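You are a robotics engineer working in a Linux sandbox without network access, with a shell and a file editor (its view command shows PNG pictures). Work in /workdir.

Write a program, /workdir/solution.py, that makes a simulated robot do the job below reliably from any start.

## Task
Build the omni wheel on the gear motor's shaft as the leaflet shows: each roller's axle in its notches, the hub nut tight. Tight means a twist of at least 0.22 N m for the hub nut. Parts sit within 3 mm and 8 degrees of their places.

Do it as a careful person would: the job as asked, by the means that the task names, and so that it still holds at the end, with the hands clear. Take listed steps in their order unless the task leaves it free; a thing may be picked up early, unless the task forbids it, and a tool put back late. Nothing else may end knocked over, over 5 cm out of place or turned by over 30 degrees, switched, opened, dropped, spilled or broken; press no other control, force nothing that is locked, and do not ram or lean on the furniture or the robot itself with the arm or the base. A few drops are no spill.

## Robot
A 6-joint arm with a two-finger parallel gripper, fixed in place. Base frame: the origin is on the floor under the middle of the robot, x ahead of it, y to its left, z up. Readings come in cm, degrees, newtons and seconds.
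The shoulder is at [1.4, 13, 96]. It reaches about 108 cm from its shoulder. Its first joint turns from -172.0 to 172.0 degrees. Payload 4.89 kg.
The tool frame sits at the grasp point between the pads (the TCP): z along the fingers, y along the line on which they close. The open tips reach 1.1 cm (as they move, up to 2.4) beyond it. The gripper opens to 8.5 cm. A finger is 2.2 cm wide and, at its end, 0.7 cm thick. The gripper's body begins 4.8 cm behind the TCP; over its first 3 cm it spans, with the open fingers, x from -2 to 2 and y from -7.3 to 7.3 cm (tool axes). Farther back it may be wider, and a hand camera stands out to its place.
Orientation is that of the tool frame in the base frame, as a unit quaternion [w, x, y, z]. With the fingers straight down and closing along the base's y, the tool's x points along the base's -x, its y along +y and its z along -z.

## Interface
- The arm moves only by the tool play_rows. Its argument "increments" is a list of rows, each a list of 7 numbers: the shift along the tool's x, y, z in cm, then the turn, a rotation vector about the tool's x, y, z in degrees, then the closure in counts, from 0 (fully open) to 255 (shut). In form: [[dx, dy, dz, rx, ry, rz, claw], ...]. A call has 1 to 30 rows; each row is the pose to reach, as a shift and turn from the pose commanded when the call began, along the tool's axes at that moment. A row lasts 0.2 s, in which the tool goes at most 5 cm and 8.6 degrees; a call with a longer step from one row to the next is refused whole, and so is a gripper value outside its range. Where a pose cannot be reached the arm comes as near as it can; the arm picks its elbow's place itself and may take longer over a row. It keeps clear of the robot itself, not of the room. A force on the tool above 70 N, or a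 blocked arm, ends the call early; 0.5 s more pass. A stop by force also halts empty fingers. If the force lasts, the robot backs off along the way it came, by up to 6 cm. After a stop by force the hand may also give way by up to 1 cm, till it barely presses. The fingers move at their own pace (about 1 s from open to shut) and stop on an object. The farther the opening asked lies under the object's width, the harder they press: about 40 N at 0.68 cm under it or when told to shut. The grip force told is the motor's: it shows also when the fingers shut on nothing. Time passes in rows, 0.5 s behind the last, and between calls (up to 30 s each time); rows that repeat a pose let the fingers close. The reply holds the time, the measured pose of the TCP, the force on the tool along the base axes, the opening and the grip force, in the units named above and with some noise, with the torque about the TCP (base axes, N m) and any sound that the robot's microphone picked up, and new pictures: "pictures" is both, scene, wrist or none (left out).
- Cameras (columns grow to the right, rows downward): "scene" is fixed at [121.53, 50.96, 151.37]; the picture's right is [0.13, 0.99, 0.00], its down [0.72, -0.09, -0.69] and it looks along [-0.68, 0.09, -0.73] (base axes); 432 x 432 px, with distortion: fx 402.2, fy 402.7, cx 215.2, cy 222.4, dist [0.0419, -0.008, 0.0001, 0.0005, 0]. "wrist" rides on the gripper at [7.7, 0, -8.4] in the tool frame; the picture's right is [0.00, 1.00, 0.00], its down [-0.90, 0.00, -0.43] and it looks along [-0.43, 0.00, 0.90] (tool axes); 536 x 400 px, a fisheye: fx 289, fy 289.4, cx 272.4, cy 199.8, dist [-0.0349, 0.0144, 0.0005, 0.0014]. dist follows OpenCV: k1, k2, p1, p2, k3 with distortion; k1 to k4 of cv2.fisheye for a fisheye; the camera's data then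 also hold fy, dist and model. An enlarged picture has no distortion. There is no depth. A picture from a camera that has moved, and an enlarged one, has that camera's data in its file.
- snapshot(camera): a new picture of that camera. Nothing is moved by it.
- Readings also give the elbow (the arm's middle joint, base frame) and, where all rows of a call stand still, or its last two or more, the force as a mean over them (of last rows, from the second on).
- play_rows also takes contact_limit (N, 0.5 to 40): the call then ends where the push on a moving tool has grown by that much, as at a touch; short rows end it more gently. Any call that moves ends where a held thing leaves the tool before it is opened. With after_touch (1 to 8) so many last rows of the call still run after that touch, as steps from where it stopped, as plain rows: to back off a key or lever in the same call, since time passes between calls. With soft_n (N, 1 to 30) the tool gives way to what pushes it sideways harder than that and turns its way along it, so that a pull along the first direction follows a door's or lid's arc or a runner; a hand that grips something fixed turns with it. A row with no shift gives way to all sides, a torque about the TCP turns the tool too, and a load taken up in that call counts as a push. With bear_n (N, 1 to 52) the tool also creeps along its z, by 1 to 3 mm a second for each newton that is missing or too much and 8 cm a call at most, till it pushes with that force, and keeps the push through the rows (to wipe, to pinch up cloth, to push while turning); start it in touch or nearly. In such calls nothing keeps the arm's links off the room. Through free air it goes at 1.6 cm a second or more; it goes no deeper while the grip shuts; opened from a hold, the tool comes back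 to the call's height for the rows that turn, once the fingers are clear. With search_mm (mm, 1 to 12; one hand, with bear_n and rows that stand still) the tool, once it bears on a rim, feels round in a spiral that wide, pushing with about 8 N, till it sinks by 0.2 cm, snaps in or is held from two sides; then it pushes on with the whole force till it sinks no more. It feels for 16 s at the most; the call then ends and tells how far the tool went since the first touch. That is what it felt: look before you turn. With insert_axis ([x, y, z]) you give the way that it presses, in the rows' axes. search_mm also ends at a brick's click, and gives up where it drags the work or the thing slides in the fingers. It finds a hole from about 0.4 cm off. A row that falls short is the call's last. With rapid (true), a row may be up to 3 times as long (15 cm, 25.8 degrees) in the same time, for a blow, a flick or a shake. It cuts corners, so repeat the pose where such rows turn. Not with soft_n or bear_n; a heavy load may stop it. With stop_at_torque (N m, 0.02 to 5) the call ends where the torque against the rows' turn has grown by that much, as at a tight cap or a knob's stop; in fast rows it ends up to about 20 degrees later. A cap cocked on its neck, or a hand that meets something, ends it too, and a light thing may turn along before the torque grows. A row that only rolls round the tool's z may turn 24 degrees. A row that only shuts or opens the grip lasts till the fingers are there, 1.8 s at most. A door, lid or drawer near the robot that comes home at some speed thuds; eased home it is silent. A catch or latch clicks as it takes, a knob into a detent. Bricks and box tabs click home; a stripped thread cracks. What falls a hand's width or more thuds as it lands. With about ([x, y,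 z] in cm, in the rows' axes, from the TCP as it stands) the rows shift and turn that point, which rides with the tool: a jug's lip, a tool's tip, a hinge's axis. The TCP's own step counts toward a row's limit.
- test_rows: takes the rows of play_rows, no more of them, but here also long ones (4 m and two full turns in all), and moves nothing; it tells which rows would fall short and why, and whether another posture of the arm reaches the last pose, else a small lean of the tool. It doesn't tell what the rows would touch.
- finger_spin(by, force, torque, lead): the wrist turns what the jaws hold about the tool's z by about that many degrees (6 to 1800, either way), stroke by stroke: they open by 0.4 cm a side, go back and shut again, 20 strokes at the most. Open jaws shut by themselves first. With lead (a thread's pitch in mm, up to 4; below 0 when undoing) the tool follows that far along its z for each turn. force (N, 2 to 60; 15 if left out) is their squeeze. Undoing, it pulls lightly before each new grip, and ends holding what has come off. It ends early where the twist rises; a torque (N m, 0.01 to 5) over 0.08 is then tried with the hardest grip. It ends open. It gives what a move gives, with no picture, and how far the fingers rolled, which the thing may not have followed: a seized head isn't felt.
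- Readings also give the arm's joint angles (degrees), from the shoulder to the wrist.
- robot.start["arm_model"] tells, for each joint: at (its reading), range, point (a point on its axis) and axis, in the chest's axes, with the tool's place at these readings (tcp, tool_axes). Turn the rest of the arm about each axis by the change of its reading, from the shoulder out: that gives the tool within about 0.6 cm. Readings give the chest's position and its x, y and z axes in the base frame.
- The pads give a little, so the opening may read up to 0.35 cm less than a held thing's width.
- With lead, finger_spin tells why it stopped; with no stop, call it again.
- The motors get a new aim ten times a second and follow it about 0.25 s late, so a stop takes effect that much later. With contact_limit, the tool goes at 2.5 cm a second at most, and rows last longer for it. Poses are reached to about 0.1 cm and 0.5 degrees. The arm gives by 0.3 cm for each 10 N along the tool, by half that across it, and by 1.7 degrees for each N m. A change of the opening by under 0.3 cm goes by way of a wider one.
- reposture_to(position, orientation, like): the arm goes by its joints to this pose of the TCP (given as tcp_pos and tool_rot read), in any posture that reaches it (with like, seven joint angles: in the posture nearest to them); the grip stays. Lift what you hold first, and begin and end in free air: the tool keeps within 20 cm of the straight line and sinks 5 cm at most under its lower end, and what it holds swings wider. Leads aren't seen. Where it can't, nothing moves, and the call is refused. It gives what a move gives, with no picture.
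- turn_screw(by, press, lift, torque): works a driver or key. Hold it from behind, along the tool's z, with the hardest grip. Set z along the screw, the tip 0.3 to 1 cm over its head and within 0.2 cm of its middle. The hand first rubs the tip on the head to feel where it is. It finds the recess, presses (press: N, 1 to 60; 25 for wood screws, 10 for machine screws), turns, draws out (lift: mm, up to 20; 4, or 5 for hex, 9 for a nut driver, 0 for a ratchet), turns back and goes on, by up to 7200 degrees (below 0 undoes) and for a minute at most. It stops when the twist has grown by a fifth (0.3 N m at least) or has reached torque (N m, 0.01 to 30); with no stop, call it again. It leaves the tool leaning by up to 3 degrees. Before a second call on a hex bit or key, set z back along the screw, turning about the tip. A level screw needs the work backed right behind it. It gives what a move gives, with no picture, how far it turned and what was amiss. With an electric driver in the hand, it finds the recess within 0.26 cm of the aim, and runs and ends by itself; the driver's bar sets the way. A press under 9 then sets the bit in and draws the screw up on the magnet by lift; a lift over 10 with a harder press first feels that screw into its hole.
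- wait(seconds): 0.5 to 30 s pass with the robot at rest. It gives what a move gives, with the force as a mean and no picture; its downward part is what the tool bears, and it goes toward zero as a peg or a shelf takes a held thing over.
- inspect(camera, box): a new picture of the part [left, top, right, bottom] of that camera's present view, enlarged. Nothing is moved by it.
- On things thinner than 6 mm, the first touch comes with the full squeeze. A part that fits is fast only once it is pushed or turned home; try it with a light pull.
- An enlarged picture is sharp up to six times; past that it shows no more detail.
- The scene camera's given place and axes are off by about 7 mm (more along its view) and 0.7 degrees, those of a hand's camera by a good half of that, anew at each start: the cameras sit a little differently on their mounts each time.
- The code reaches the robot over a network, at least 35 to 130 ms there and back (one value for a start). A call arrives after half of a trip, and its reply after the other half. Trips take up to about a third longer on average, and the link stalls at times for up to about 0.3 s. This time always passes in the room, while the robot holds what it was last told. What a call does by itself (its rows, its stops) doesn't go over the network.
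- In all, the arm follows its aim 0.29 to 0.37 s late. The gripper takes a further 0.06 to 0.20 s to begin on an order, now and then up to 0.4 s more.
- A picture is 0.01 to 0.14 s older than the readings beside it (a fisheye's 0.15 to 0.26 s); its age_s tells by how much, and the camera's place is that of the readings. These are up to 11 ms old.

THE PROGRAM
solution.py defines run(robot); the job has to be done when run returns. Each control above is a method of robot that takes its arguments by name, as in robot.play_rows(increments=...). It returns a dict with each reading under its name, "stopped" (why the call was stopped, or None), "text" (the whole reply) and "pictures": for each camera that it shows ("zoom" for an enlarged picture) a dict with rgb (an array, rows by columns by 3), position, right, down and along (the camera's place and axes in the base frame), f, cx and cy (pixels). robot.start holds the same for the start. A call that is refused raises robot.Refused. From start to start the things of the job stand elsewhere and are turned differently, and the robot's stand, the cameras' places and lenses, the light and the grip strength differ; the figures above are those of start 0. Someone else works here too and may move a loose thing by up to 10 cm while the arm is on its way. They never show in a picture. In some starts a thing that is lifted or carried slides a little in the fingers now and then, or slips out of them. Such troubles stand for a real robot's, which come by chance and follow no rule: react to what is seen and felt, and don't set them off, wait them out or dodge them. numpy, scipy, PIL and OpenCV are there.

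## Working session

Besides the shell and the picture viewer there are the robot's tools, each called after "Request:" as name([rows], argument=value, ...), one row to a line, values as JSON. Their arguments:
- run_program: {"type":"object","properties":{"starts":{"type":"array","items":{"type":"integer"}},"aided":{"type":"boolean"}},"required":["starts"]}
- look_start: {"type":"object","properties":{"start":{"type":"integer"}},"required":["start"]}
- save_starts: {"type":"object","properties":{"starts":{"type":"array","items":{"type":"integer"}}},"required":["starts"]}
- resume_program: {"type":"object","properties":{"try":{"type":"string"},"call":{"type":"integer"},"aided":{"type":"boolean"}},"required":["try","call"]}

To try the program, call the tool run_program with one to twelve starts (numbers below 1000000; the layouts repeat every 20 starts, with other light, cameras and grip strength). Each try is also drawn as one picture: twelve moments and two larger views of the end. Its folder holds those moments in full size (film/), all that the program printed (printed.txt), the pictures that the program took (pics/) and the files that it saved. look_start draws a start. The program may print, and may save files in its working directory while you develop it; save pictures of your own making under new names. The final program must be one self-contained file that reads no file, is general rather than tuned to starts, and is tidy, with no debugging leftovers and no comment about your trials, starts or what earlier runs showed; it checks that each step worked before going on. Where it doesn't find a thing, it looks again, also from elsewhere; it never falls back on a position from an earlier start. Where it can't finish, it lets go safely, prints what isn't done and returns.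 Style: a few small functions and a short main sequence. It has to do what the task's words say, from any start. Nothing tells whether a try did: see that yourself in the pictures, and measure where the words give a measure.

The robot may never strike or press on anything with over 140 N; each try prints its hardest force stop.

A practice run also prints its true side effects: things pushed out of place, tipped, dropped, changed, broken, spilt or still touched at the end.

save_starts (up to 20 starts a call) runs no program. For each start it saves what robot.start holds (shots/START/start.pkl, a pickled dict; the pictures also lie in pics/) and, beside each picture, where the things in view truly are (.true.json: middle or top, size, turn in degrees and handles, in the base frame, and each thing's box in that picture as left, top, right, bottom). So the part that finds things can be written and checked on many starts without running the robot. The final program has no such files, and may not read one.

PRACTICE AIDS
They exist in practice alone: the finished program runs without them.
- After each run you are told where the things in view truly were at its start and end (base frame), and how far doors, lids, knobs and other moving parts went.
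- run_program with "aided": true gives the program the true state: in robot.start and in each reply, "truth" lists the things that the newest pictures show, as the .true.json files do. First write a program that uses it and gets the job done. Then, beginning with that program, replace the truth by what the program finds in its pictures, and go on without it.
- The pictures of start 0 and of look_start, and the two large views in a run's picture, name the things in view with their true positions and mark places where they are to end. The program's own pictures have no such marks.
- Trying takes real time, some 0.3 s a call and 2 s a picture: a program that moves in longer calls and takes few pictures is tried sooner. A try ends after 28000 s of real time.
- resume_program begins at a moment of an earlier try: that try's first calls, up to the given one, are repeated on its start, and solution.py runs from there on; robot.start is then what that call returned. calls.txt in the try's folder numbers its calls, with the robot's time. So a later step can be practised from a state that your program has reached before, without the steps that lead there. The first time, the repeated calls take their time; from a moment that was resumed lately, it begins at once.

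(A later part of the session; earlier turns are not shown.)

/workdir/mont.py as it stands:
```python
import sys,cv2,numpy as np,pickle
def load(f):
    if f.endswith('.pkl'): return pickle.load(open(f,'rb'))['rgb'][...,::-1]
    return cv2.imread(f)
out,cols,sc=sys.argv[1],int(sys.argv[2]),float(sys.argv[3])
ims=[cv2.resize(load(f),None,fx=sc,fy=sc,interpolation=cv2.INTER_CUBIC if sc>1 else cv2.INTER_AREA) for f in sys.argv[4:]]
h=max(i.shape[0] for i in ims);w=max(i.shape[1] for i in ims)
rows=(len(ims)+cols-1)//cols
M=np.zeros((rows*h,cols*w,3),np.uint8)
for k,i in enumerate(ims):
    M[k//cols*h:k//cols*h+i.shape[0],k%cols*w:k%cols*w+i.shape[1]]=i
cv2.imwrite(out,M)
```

View /workdir/v/end39.png

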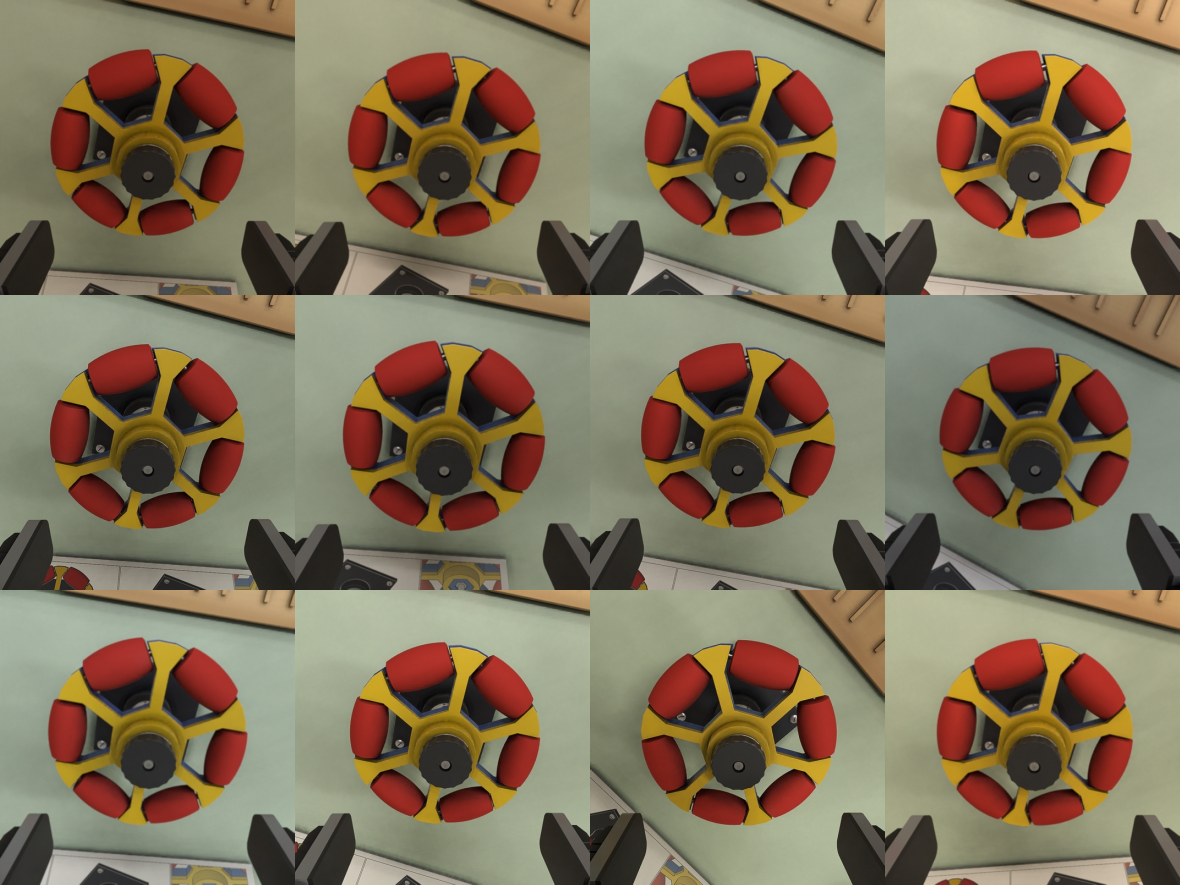

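Request:
run_program(starts=[312,313,314,315,316,317,318,319,321,333,337,338])

```text
start 312: the program ran to its end; ended at 822 s after 417 calls; force stops 0; side effects: none; picture: runs/040_start312/film.png
truly, at the start (base frame, cm): notched hub middle [36.4, 71.5, 75.5], turned 86.0 degrees; hub cover middle [75.9, 68.4, 74.9], turned 94.0 degrees; roller middle [60.1, 74.0, 75.3], turned 125.0 degrees; roller middle [37.9, 58.2, 75.3], turned -95.0 degrees; roller middle [49.3, 59.5, 75.3], turned 48.0 degrees; roller middle [57.5, 60.3, 75.3], turned -103.0 degrees; roller middle [57.9, 51.2, 76.1], turned 0.0 degrees; roller middle [45.8, 47.1, 76.0], turned 179.0 degrees; hub nut middle [49.0, 77.7, 74.8], turned -86.0 degrees; camera mast middle [-3.2, 52.3, 79.9], turned 0.0 degrees; antenna middle [-8.5, 52.3, 79.2], turned -90.0 degrees; stop cap middle [9.5, 57.8, 75.2], turned 0.0 degrees; stereo camera middle [8.5, 51.3, 75.3], turned 0.0 degrees; long spacer middle [-17.5, 52.3, 77.3], turned 0.0 degrees; top deck middle [3.8, 71.8, 76.7], turned 0.0 degrees; thumb nut middle [18.5, 57.8, 74.8], turned -90.0 degrees
truly, at the end (base frame, cm): notched hub middle [53.0, 66.8, 83.1], turned 60.0 degrees; hub cover middle [53.0, 66.8, 83.7], turned 120.0 degrees; roller middle [56.0, 61.6, 82.4], turned 120.0 degrees; roller middle [47.1, 66.7, 82.4], turned 0.0 degrees; roller middle [59.0, 66.8, 82.4], turned 0.0 degrees; roller middle [50.1, 72.0, 82.4], turned -60.0 degrees; roller middle [50.0, 61.6, 82.4], turned -120.0 degrees; roller middle [56.1, 71.9, 82.4], turned 60.0 degrees; hub nut middle [53.0, 66.8, 85.5], turned -5.0 degrees; roller board middle [48.9, 51.3, 74.5], turned 0.0 degrees; leaflet middle [55.4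, 96.1, 87.3], turned 16.0 degrees; laser scanner middle [19.5, 72.8, 75.9], turned 0.0 degrees
Done: the wheel is built and its nut is tight.

start 313: the program ran to its end; ended at 821 s after 410 calls; force stops 0; side effects: none; picture: runs/040_start313/film.png
truly, at the start (base frame, cm): notched hub middle [72.4, -38.2, 75.5], turned 93.0 degrees; hub cover middle [45.9, -73.4, 74.9], turned 50.0 degrees; roller middle [54.2, -47.9, 75.9], turned 93.0 degrees; roller middle [55.7, -24.6, 75.3], turned -18.0 degrees; roller middle [51.5, -26.8, 75.3], turned -90.0 degrees; roller middle [52.4, -58.6, 75.3], turned -98.0 degrees; roller middle [60.2, -54.9, 75.9], turned 158.0 degrees; roller middle [43.6, -49.9, 76.1], turned 49.0 degrees; hub nut middle [32.1, -69.1, 74.8], turned -20.0 degrees; thumb nut middle [73.0, -14.4, 74.8], turned 135.0 degrees; roller board middle [52.1, -35.8, 74.5], turned -135.0 degrees; thumb nut middle [77.3, -18.6, 74.8], turned 135.0 degrees
truly, at the end (base frame, cm): notched hub middle [59.2, -49.4, 83.1], turned 105.0 degrees; hub cover middle [59.2, -49.4, 83.7], turned 45.0 degrees; roller middle [53.4, -47.9, 82.4], turned -15.0 degrees; roller middle [63.5, -45.1, 82.4], turned 45.0 degrees; roller middle [57.7, -43.6, 82.4], turned -75.0 degrees; roller middle [60.9, -55.2, 82.4], turned -74.0 degrees; roller middle [55.1, -53.7, 82.4], turned -134.0 degrees; roller middle [65.0, -50.9, 82.4], turned -15.0 degrees; hub nut middle [59.3, -49.4, 85.5], turned -34.0 degrees; roller board middle [52.1, -35.8, 74.5], turned -135.0 degrees; leaflet middle [81.9, -71.5, 87.3], turned -121.0 degrees; laser scanner middle [87.2, -29.9, 75.9], turned -135.0 degrees; thumb nut middle [81.5, -22.8,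 74.8], turned 135.0 degrees
Done: the wheel is built and its nut is tight.

start 314: the program ran to its end; ended at 931 s after 465 calls; force stops 0; side effects: none; picture: runs/040_start314/film.png
truly, at the start (base frame, cm): notched hub middle [37.5, 73.9, 75.5], turned -161.0 degrees; hub cover middle [68.0, 76.5, 74.9], turned -37.0 degrees; roller middle [23.3, 56.2, 75.4], turned -10.0 degrees; roller middle [59.1, 59.7, 76.1], turned -75.0 degrees; roller middle [39.9, 64.8, 75.3], turned 65.0 degrees; roller middle [69.7, 59.0, 75.3], turned -1.0 degrees; roller middle [86.5, 57.1, 75.3], turned -146.0 degrees; roller middle [50.9, 63.8, 75.3], turned 80.0 degrees; hub nut middle [78.4, 54.5, 74.8], turned 85.0 degrees; camera mast middle [-3.2, 57.3, 79.9], turned 0.0 degrees; stereo camera middle [8.5, 56.3, 75.3], turned 0.0 degrees; thumb nut middle [18.5, 56.8, 74.8], turned -90.0 degrees; stop cap middle [9.5, 62.8, 75.2], turned 0.0 degrees; thumb nut middle [18.5, 62.8, 74.8], turned -90.0 degrees; thumb nut middle [18.5, 68.8, 74.8], turned -90.0 degrees; antenna middle [-8.5, 57.3, 79.2], turned -90.0 degrees
truly, at the end (base frame, cm): notched hub middle [53.0, 71.8, 83.1], turned 179.0 degrees; hub cover middle [53.0, 71.8, 83.7], turned -61.0 degrees; roller middle [56.1, 76.9, 82.4], turned -122.0 degrees; roller middle [55.9, 66.6, 82.4], turned -61.0 degrees; roller middle [47.0, 71.9, 82.4], turned 179.0 degrees; roller middle [49.9, 66.6, 82.4], turned -121.0 degrees; roller middle [59.0, 71.7, 82.4], turned 180.0 degrees; roller middle [50.1, 77.0, 82.4], turned 119.0 degrees; hub nut middle [53.0, 71.8, 85.5], turned 89.0 degrees; roller board middle [47.3, 56.7, 74.5], turned -2.0 degrees; leaflet middle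 [56.3, 100.6, 87.3], turned -5.0 degrees; laser scanner middle [19.5, 77.8, 75.9], turned 0.0 degrees; thumb nut middle [18.5, 68.8, 74.8], turned -90.0 degrees
Setback: the fingers missed the roller.
Setback: the arm was stopped: stopped in row 4: the held thing left the tool.
Done: the wheel is built and its nut is tight.

start 315: the program ran to its end; ended at 804 s after 390 calls; force stops 0; side effects: none; picture: runs/040_start315/film.png
truly, at the start (base frame, cm): notched hub middle [73.1, 18.0, 75.5], turned -30.0 degrees; hub cover middle [106.4, -17.0, 74.9], turned 123.0 degrees; roller middle [76.1, 1.1, 75.3], turned 6.0 degrees; roller middle [57.1, 0.1, 75.3], turned -132.0 degrees; roller middle [85.9, 6.4, 75.9], turned -128.0 degrees; roller middle [82.0, -16.9, 76.1], turned 135.0 degrees; roller middle [76.9, -9.9, 76.1], turned -45.0 degrees; roller middle [65.5, 9.4, 75.3], turned -151.0 degrees; hub nut middle [92.0, -10.4, 74.8], turned -57.0 degrees; camera mast middle [34.7, 32.2, 79.9], turned -45.0 degrees; stop cap middle [47.6, 27.1, 75.2], turned -45.0 degrees; stereo camera middle [42.3, 23.2, 75.3], turned -45.0 degrees; thumb nut middle [49.7, 16.5, 74.8], turned -135.0 degrees; thumb nut middle [54.0, 20.7, 74.8], turned -135.0 degrees; thumb nut middle [58.2, 25.0, 74.8], turned -135.0 degrees; antenna middle [31.0, 35.9, 79.2], turned -135.0 degrees
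truly, at the end (base frame, cm): notched hub middle [84.7, 2.7, 83.1], turned -45.0 degrees; hub cover middle [84.7, 2.7, 83.7], turned 135.0 degrees; roller middle [80.5, 6.9, 82.4], turned 135.0 degrees; roller middle [89.0, -1.5, 82.4], turned -45.0 degrees; roller middle [86.3, 8.4, 82.4], turned -105.0 degrees; roller middle [90.5, 4.3, 82.4], turned 15.0 degrees; roller middle [83.2, -3.2, 82.4], turned -105.0 degrees; roller middle [78.9, 1.1, 82.4], turned -166.0 degrees; hub nut middle [84.7, 2.7, 85.5], turned -103.0 degrees; roller board middle [70.5, -3.6, 74.5], turned -45.0 degrees; leaflet middle [110.3, 14.0, 87.3], turned -53.0 degrees; laser scanner middle [65.3, 30.6, 75.9], turned -45.0 degrees
Done: the wheel is built and its nut is tight.

start 316: the program ran to its end; ended at 1034 s after 518 calls; force stops 0; side effects: none; picture: runs/040_start316/film.png
truly, at the start (base frame, cm): notched hub middle [22.8, 73.4, 75.5], turned 3.0 degrees; hub cover middle [59.6, 72.1, 74.9], turned 122.0 degrees; roller middle [37.4, 64.2, 75.3], turned 104.0 degrees; roller middle [59.0, 56.1, 75.4], turned 132.0 degrees; roller middle [36.4, 52.6, 75.3], turned -85.0 degrees; roller middle [14.4, 56.5, 75.3], turned -136.0 degrees; roller middle [70.0, 54.8, 75.3], turned -112.0 degrees; roller middle [45.5, 63.2, 75.3], turned -90.0 degrees; hub nut middle [73.4, 63.2, 74.8], turned -55.0 degrees; thumb nut middle [8.5, 56.8, 74.8], turned -90.0 degrees; thumb nut middle [8.5, 62.8, 74.8], turned -90.0 degrees; roller board middle [39.0, 57.5, 74.5], turned 0.0 degrees; stereo camera middle [-1.5, 56.3, 75.3], turned 0.0 degrees; thumb nut middle [8.5, 68.8, 74.8], turned -90.0 degrees; stop cap middle [-0.5, 62.8, 75.2], turned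 0.0 degrees; camera mast middle [-13.2, 57.3, 79.9], turned 0.0 degrees
truly, at the end (base frame, cm): notched hub middle [43.0, 71.8, 83.1], turned 0.0 degrees; hub cover middle [43.0, 71.8, 83.7], turned 120.0 degrees; roller middle [37.1, 71.8, 82.4], turned 180.0 degrees; roller middle [46.0, 66.6, 82.4], turned -61.0 degrees; roller middle [46.0, 76.9, 82.4], turned -120.0 degrees; roller middle [40.0, 66.6, 82.4], turned -120.0 degrees; roller middle [49.0, 71.8, 82.4], turned 0.0 degrees; roller middle [40.0, 77.0, 82.4], turned -60.0 degrees; hub nut middle [43.0, 71.8, 85.5], turned -68.0 degrees; roller board middle [39.0, 57.5, 74.5], turned 0.0 degrees; leaflet middle [51.4, 100.6, 87.3], turned 9.0 degrees; laser scanner middle [9.5, 77.8, 75.9], turned 0.0 degrees; thumb nut middle [8.5, 68.8, 74.8], turned -90.0 degrees
Setback: the roller is not where it was.
Setback: the arm was stopped: stopped in row 1: the held thing left the tool.
Done: the wheel is built and its nut is tight.

start 317: the program ran to its end; ended at 864 s after 444 calls; force stops 0; side effects: none; picture: runs/040_start317/film.png
truly, at the start (base frame, cm): notched hub middle [80.6, 14.6, 75.5], turned -56.0 degrees; hub cover middle [109.3, -23.9, 74.9], turned -45.0 degrees; roller middle [66.7, 9.4, 75.3], turned 36.0 degrees; roller middle [56.2, 6.7, 75.3], turned 44.0 degrees; roller middle [69.2, -10.1, 75.3], turned 37.0 degrees; roller middle [80.9, -7.5, 75.9], turned -49.0 degrees; roller middle [92.6, 1.1, 75.9], turned -113.0 degrees; roller middle [90.8, -25.0, 75.3], turned 44.0 degrees; hub nut middle [102.4, -7.8, 74.8], turned 42.0 degrees; thumb nut middle [57.5, 17.2, 74.8], turned -135.0 degrees; thumb nut middle [53.2, 13.0,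 74.8], turned -135.0 degrees; stop cap middle [51.1, 23.6, 75.2], turned -45.0 degrees; thumb nut middle [61.7, 21.4, 74.8], turned -135.0 degrees; camera mast middle [38.2, 28.6, 79.9], turned -45.0 degrees; stereo camera middle [45.8, 19.7, 75.3], turned -45.0 degrees; laser scanner middle [68.8, 27.1, 75.9], turned -45.0 degrees
truly, at the end (base frame, cm): notched hub middle [88.3, -0.8, 83.1], turned -105.0 degrees; hub cover middle [88.3, -0.8, 83.7], turned -45.0 degrees; roller middle [86.8, -6.7, 82.4], turned -105.0 degrees; roller middle [94.0, 0.7, 82.4], turned 15.0 degrees; roller middle [82.5, -2.5, 82.4], turned 15.0 degrees; roller middle [84.0, 3.4, 82.4], turned -44.0 degrees; roller middle [89.7, 4.9, 82.4], turned -105.0 degrees; roller middle [92.5, -5.0, 82.4], turned 135.0 degrees; hub nut middle [88.2, -0.8, 85.5], turned -17.0 degrees; roller board middle [75.3, -8.1, 74.5], turned -45.0 degrees; leaflet middle [109.4, 19.1, 87.3], turned -54.0 degrees; laser scanner middle [68.8, 27.1, 75.9], turned -45.0 degrees
Setback: the fingers missed the cover.
Done: the wheel is built and its nut is tight.

start 318: the program ran to its end; ended at 767 s after 390 calls; force stops 0; side effects: none; picture: runs/040_start318/film.png
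truly, at the start (base frame, cm): notched hub middle [83.1, 7.0, 75.5], turned 155.0 degrees; hub cover middle [77.2, -26.4, 74.9], turned -83.0 degrees; roller middle [75.7, -3.7, 75.4], turned -47.0 degrees; roller middle [61.7, -5.7, 76.1], turned -121.0 degrees; roller middle [72.6, -10.1, 75.9], turned 177.0 degrees; roller middle [90.3, -39.0, 75.3], turned -135.0 degrees; roller middle [78.2, -38.4, 75.3], turned -71.0 degrees; roller middle [59.5, -29.4, 76.1], turned 99.0 degrees; hub nut middle [63.1, -42.2, 74.8], turned -154.0 degrees
truly, at the end (base frame, cm): notched hub middle [76.8, -13.0, 83.1], turned 150.0 degrees; hub cover middle [76.8, -13.0, 83.7], turned -150.0 degrees; roller middle [76.8, -7.0, 82.4], turned -90.0 degrees; roller middle [81.9, -16.0, 82.4], turned -30.0 degrees; roller middle [81.9, -10.0, 82.4], turned -150.0 degrees; roller middle [71.5, -15.9, 82.4], turned -150.0 degrees; roller middle [76.7, -19.0, 82.4], turned -90.0 degrees; roller middle [71.7, -10.0, 82.4], turned 150.0 degrees; hub nut middle [76.8, -13.0, 85.5], turned -146.0 degrees; roller board middle [61.6, -11.6, 74.5], turned -91.0 degrees; leaflet middle [106.3, -7.5, 87.3], turned -98.0 degrees; laser scanner middle [82.8, 20.5, 75.9], turned -90.0 degrees; thumb nut middle [73.8, 21.5, 74.8], turned 180.0 degrees
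Done: the wheel is built and its nut is tight.

start 319: the program ran to its end; ended at 797 s after 409 calls; force stops 0; side effects: none; picture: runs/040_start319/film.png
truly, at the start (base frame, cm): notched hub middle [32.5, 69.5, 75.5], turned -88.0 degrees; hub cover middle [73.6, 66.6, 74.9], turned -46.0 degrees; roller middle [26.4, 62.1, 75.3], turned -90.0 degrees; roller middle [45.7, 54.5, 76.1], turned 71.0 degrees; roller middle [50.7, 72.9, 75.6], turned -163.0 degrees; roller middle [20.2, 53.3, 75.5], turned 89.0 degrees; roller middle [58.6, 66.9, 75.3], turned 87.0 degrees; roller middle [63.1, 47.8, 75.3], turned -45.0 degrees; hub nut middle [68.0, 49.3, 74.8], turned -52.0 degrees; thumb nut middle [13.5, 57.8, 74.8], turned -90.0 degrees; thumb nut middle [13.5, 63.8, 74.8], turned -90.0 degrees; stop cap middle [4.5, 57.8, 75.2], turned 0.0 degrees; thumb nut middle [13.5, 51.8, 74.8], turned -90.0 degrees; laser scanner middle [14.5, 72.8, 75.9], turned 0.0 degrees; camera mast middle [-8.2, 52.3, 79.9], turned 0.0 degrees; stereo camera middle [3.5, 51.3, 75.3], turned 0.0 degrees
truly, at the end (base frame, cm): notched hub middle [48.0, 66.8, 83.1], turned -120.0 degrees; hub cover middle [48.0, 66.8, 83.7], turned -60.0 degrees; roller middle [45.0, 61.6, 82.4], turned -120.0 degrees; roller middle [42.0, 66.9, 82.4], turned 180.0 degrees; roller middle [54.1, 66.8, 82.4], turned 180.0 degrees; roller middle [51.1, 71.9, 82.4], turned 60.0 degrees; roller middle [51.1, 61.5, 82.4], turned 120.0 degrees; roller middle [45.1, 72.0, 82.4], turned -60.0 degrees; hub nut middle [48.0, 66.8, 85.5], turned -67.0 degrees; roller board middle [40.2, 52.3, 74.5], turned -4.0 degrees; leaflet middle [37.3, 94.3, 87.3], turned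 6.0 degrees; laser scanner middle [14.5, 72.8, 75.9], turned 0.0 degrees; thumb nut middle [13.5, 63.8, 74.8], turned -90.0 degrees
Setback: the roller is not where it was.
Done: the wheel is built and its nut is tight.

start 321: the program ran to its end; ended at 929 s after 481 calls; force stops 0; side effects: none; picture: runs/040_start321/film.png
truly, at the start (base frame, cm): notched hub middle [33.1, 67.8, 75.5], turned -161.0 degrees; hub cover middle [77.0, 72.8, 74.9], turned 75.0 degrees; roller middle [26.4, 49.7, 75.3], turned -69.0 degrees; roller middle [60.6, 61.3, 75.3], turned -52.0 degrees; roller middle [42.8, 53.0, 76.2], turned -93.0 degrees; roller middle [58.3, 48.0, 76.1], turned 33.0 degrees; roller middle [57.7, 69.1, 75.9], turned 98.0 degrees; roller middle [48.4, 76.5, 75.3], turned 84.0 degrees; hub nut middle [78.8, 56.7, 74.8], turned 12.0 degrees; camera mast middle [-3.2, 52.3, 79.9], turned 0.0 degrees; stop cap middle [9.5, 57.8, 75.2], turned 0.0 degrees; stereo camera middle [8.5, 51.3, 75.3], turned 0.0 degrees; thumb nut middle [18.5, 57.8, 74.8], turned -90.0 degrees; thumb nut middle [18.5, 51.8, 74.8], turned -90.0 degrees; thumb nut middle [18.5, 63.8, 74.8], turned -90.0 degrees; antenna middle [-8.5, 52.3, 79.2], turned -90.0 degrees
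truly, at the end (base frame, cm): notched hub middle [53.0, 66.8, 83.1], turned 179.0 degrees; hub cover middle [53.0, 66.8, 83.7], turned 59.0 degrees; roller middle [49.9, 61.7, 82.4], turned -121.0 degrees; roller middle [55.9, 61.5, 82.4], turned -61.0 degrees; roller middle [47.1, 66.8, 82.4], turned -1.0 degrees; roller middle [56.1, 72.0, 82.4], turned -121.0 degrees; roller middle [50.1, 72.0, 82.4], turned 119.0 degrees; roller middle [58.9, 66.6, 82.4], turned 179.0 degrees; hub nut middle [53.0, 66.8, 85.5], turned 11.0 degrees; roller board middle [54.8, 51.5, 74.5], turned -3.0 degrees; leaflet middle [54.9, 94.0, 87.3], turned 0.0 degrees; laser scanner middle [19.5, 72.8, 75.9], turned 0.0 degrees; thumb nut middle [18.5, 63.8, 74.8], turned -90.0 degrees
Setback: the roller is not where it was.
Done: the wheel is built and its nut is tight.

start 333: the program ran to its end; ended at 931 s after 460 calls; force stops 0; side effects: none; picture: runs/040_start333/film.png
truly, at the start (base frame, cm): notched hub middle [72.4, -38.2, 75.5], turned 93.0 degrees; hub cover middle [45.9, -73.4, 74.9], turned 50.0 degrees; roller middle [54.2, -47.9, 75.9], turned 93.0 degrees; roller middle [55.7, -24.6, 75.3], turned -18.0 degrees; roller middle [51.5, -26.8, 75.3], turned -90.0 degrees; roller middle [52.4, -58.6, 75.3], turned -98.0 degrees; roller middle [60.2, -54.9, 75.9], turned 158.0 degrees; roller middle [43.6, -49.9, 76.1], turned 49.0 degrees; hub nut middle [32.1, -69.1, 74.8], turned -20.0 degrees
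truly, at the end (base frame, cm): notched hub middle [59.2, -49.4, 83.1], turned 105.0 degrees; hub cover middle [59.3, -49.4, 83.7], turned 45.0 degrees; roller middle [53.5, -47.9, 82.4], turned -14.0 degrees; roller middle [63.5, -45.1, 82.4], turned 45.0 degrees; roller middle [57.6, -43.6, 82.4], turned -74.0 degrees; roller middle [65.0, -50.9, 82.4], turned 165.0 degrees; roller middle [55.0, -53.6, 82.4], turned -135.0 degrees; roller middle [60.9, -55.1, 82.4], turned 105.0 degrees; hub nut middle [59.3, -49.4, 85.5], turned -14.0 degrees; roller board middle [52.1, -35.8, 74.5], turned -135.0 degrees; leaflet middle [81.9, -71.5, 87.3], turned -121.0 degrees; laser scanner middle [87.2, -29.9, 75.9], turned -135.0 degrees; thumb nut middle [81.5, -22.8, 74.8], turned 135.0 degrees
Setback: the arm was stopped: stopped in row 2: the held thing left the tool.
Done: the wheel is built and its nut is tight.

start 337: the program ran to its end; ended at 926 s after 462 calls; force stops 0; side effects: none; picture: runs/040_start337/film.png
truly, at the start (base frame, cm): notched hub middle [80.6, 14.6, 75.5], turned -56.0 degrees; hub cover middle [109.3, -23.9, 74.9], turned -45.0 degrees; roller middle [66.7, 9.3, 75.3], turned 36.0 degrees; roller middle [56.2, 6.7, 75.3], turned 43.0 degrees; roller middle [69.2, -10.1, 75.3], turned 37.0 degrees; roller middle [80.9, -7.5, 75.9], turned -49.0 degrees; roller middle [92.6, 1.1, 75.9], turned -113.0 degrees; roller middle [90.8, -25.0, 75.3], turned 44.0 degrees; hub nut middle [102.4, -7.8, 74.8], turned 42.0 degrees; camera mast middle [38.3, 28.6, 79.9], turned -45.0 degrees; stop cap middle [51.1, 23.5, 75.2], turned -45.0 degrees; stereo camera middle [45.8, 19.7, 75.3], turned -45.0 degrees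; thumb nut middle [57.5, 17.2, 74.8], turned -135.0 degrees; thumb nut middle [53.2, 12.9, 74.8], turned -135.0 degrees; thumb nut middle [61.7, 21.4, 74.8], turned -135.0 degrees; laser scanner middle [68.8, 27.1, 75.9], turned -45.0 degrees
truly, at the end (base frame, cm): notched hub middle [88.2, -0.8, 83.1], turned -105.0 degrees; hub cover middle [88.2, -0.8, 83.7], turned -44.0 degrees; roller middle [82.4, -2.4, 82.4], turned -165.0 degrees; roller middle [94.0, 0.8, 82.4], turned 15.0 degrees; roller middle [92.5, -5.0, 82.4], turned 136.0 degrees; roller middle [84.0, 3.4, 82.4], turned -44.0 degrees; roller middle [89.8, 5.0, 82.4], turned -104.0 degrees; roller middle [86.7, -6.6, 82.4], turned 75.0 degrees; hub nut middle [88.2, -0.8, 85.5], turned -17.0 degrees; roller board middle [75.3, -8.1, 74.5], turned -45.0 degrees; leaflet middle [109.4, 19.1, 87.3], turned -54.0 degrees; laser scanner middle [68.8, 27.1, 75.9], turned -45.0 degrees; thumb nut middle [61.7, 21.4, 74.8], turned -135.0 degrees
Setback: the arm was stopped: stopped in row 1: the held thing left the tool.
Done: the wheel is built and its nut is tight.

start 338: the program ran to its end; ended at 794 s after 388 calls; force stops 0; side effects: none; picture: runs/040_start338/film.png
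truly, at the start (base frame, cm): notched hub middle [83.1, 7.0, 75.5], turned 155.0 degrees; hub cover middle [77.2, -26.4, 74.9], turned -83.0 degrees; roller middle [75.7, -3.7, 75.4], turned -47.0 degrees; roller middle [61.7, -5.7, 76.1], turned -121.0 degrees; roller middle [72.6, -10.1, 75.9], turned 177.0 degrees; roller middle [90.3, -39.0, 75.3], turned -135.0 degrees; roller middle [78.2, -38.5, 75.3], turned -71.0 degrees; roller middle [59.5, -29.4, 76.1], turned 99.0 degrees; hub nut middle [63.0, -42.2, 74.8], turned -154.0 degrees; roller board middle [61.6, -11.7, 74.5], turned -91.0 degrees
truly, at the end (base frame, cm): notched hub middle [76.8, -13.0, 83.1], turned 150.0 degrees; hub cover middle [76.8, -13.0, 83.7], turned -150.0 degrees; roller middle [76.7, -7.0, 82.4], turned -90.0 degrees; roller middle [82.0, -15.9, 82.4], turned -30.0 degrees; roller middle [76.8, -19.0, 82.4], turned -90.0 degrees; roller middle [81.9, -10.0, 82.4], turned -150.0 degrees; roller middle [71.5, -16.1, 82.4], turned -150.0 degrees; roller middle [71.6, -10.0, 82.4], turned 150.0 degrees; hub nut middle [76.8, -13.0, 85.5], turned -149.0 degrees; roller board middle [61.6, -11.7, 74.5], turned -91.0 degrees; leaflet middle [106.3, -7.5, 87.3], turned -98.0 degrees; laser scanner middle [82.8, 20.5, 75.9], turned -90.0 degrees; thumb nut middle [73.8, 21.5, 74.8], turned 180.0 degrees
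Done: the wheel is built and its nut is tight.
```

```bash
cd /workdir; python3 mont.py v/end40.png 4 0.55 $(for s in 312 313 314 315 316 317 318 319 321 333 337 338; do ls runs/040_start$s/pics/*_zoom.png | sort -V | tail -1; done)
cmp solution.py runs/040_start338/solution.py && cmp solution.py runs/039_start300/solution.py && echo same-file
cat runs/039_*/printed.txt runs/040_*/printed.txt | sed 's/row [0-9]*/row n/' | sort | uniq -c
grep -l "left the tool" runs/039_*/printed.txt runs/040_*/printed.txt | wc -l
grep -nE "open\(|pickle|truth|dbg|import |#" solution.py | cut -c1-150
```

```text
same-file
     24 Done: the wheel is built and its nut is tight.
     10 Setback: the arm was stopped: stopped in row n: the held thing left the tool.
      2 Setback: the fingers missed the cover.
      1 Setback: the fingers missed the hub.
      3 Setback: the fingers missed the roller.
      3 Setback: the roller is not where it was.
8
5:from collections import namedtuple
6:from contextlib import suppress
7:from dataclasses import make_dataclass
8:from itertools import product
10:import cv2
11:import numpy as np
12:from numpy.linalg import inv, norm
13:from scipy.spatial.transform import Rotation
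15:# The kit. Heights on the motor count from the bench top, those on the wheel from the hub's underside.
25:# The robot.
31:# Heights over the bench of the empty hand and of a carried part's underside; the hand's distance before a grasp.
33:# Something large on the bench is taken for a card that rises so steeply from its edge, to this height.
35:# The hand's lean, in degrees, for tipping a fallen nut over, and how far from the motor such a nut is sought.
44:# ---------------------------------------------------------------- geometry
102:# ---------------------------------------------------------------- outlines of the parts
165:# rest: height of the part's origin when it lies on the bench; period: degrees after which it looks the same;
166:# rough: how far its true edge may lie from the outline; slack and slide: how far it may be shifted and turned
167:# from where it is expected, on the bench and in the fingers.
185:# ---------------------------------------------------------------- pictures
404:# ---------------------------------------------------------------- the arm
529:# ---------------------------------------------------------------- grasps
531:# A grasp in the part's frame: the tool's pose, the part's width between the pads, the opening to come with,
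532:# and what speaks against it.
579:# ---------------------------------------------------------------- the bench: what is known of it
784:# ---------------------------------------------------------------- picking up and putting down
1094:# ---------------------------------------------------------------- the steps of the job
1289:# ---------------------------------------------------------------- the job
```

View /workdir/v/end40.png

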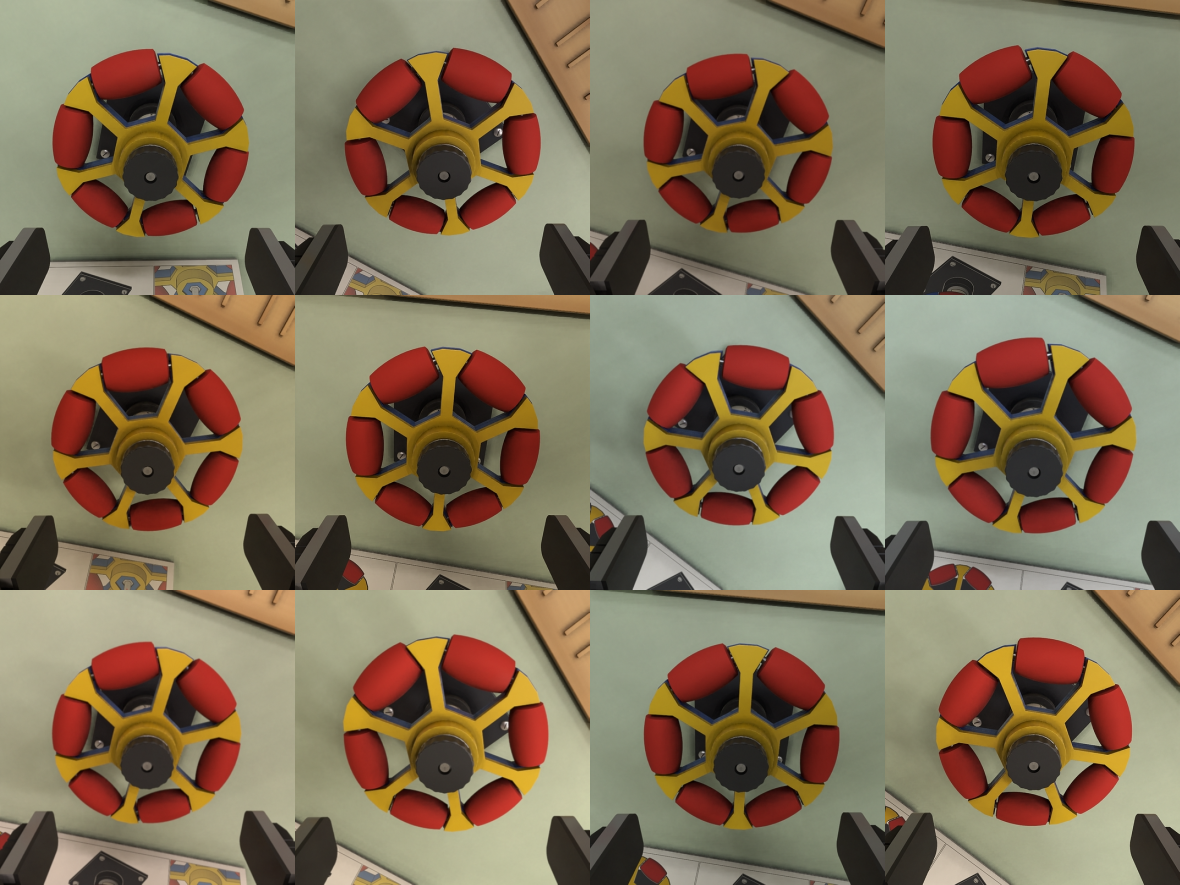

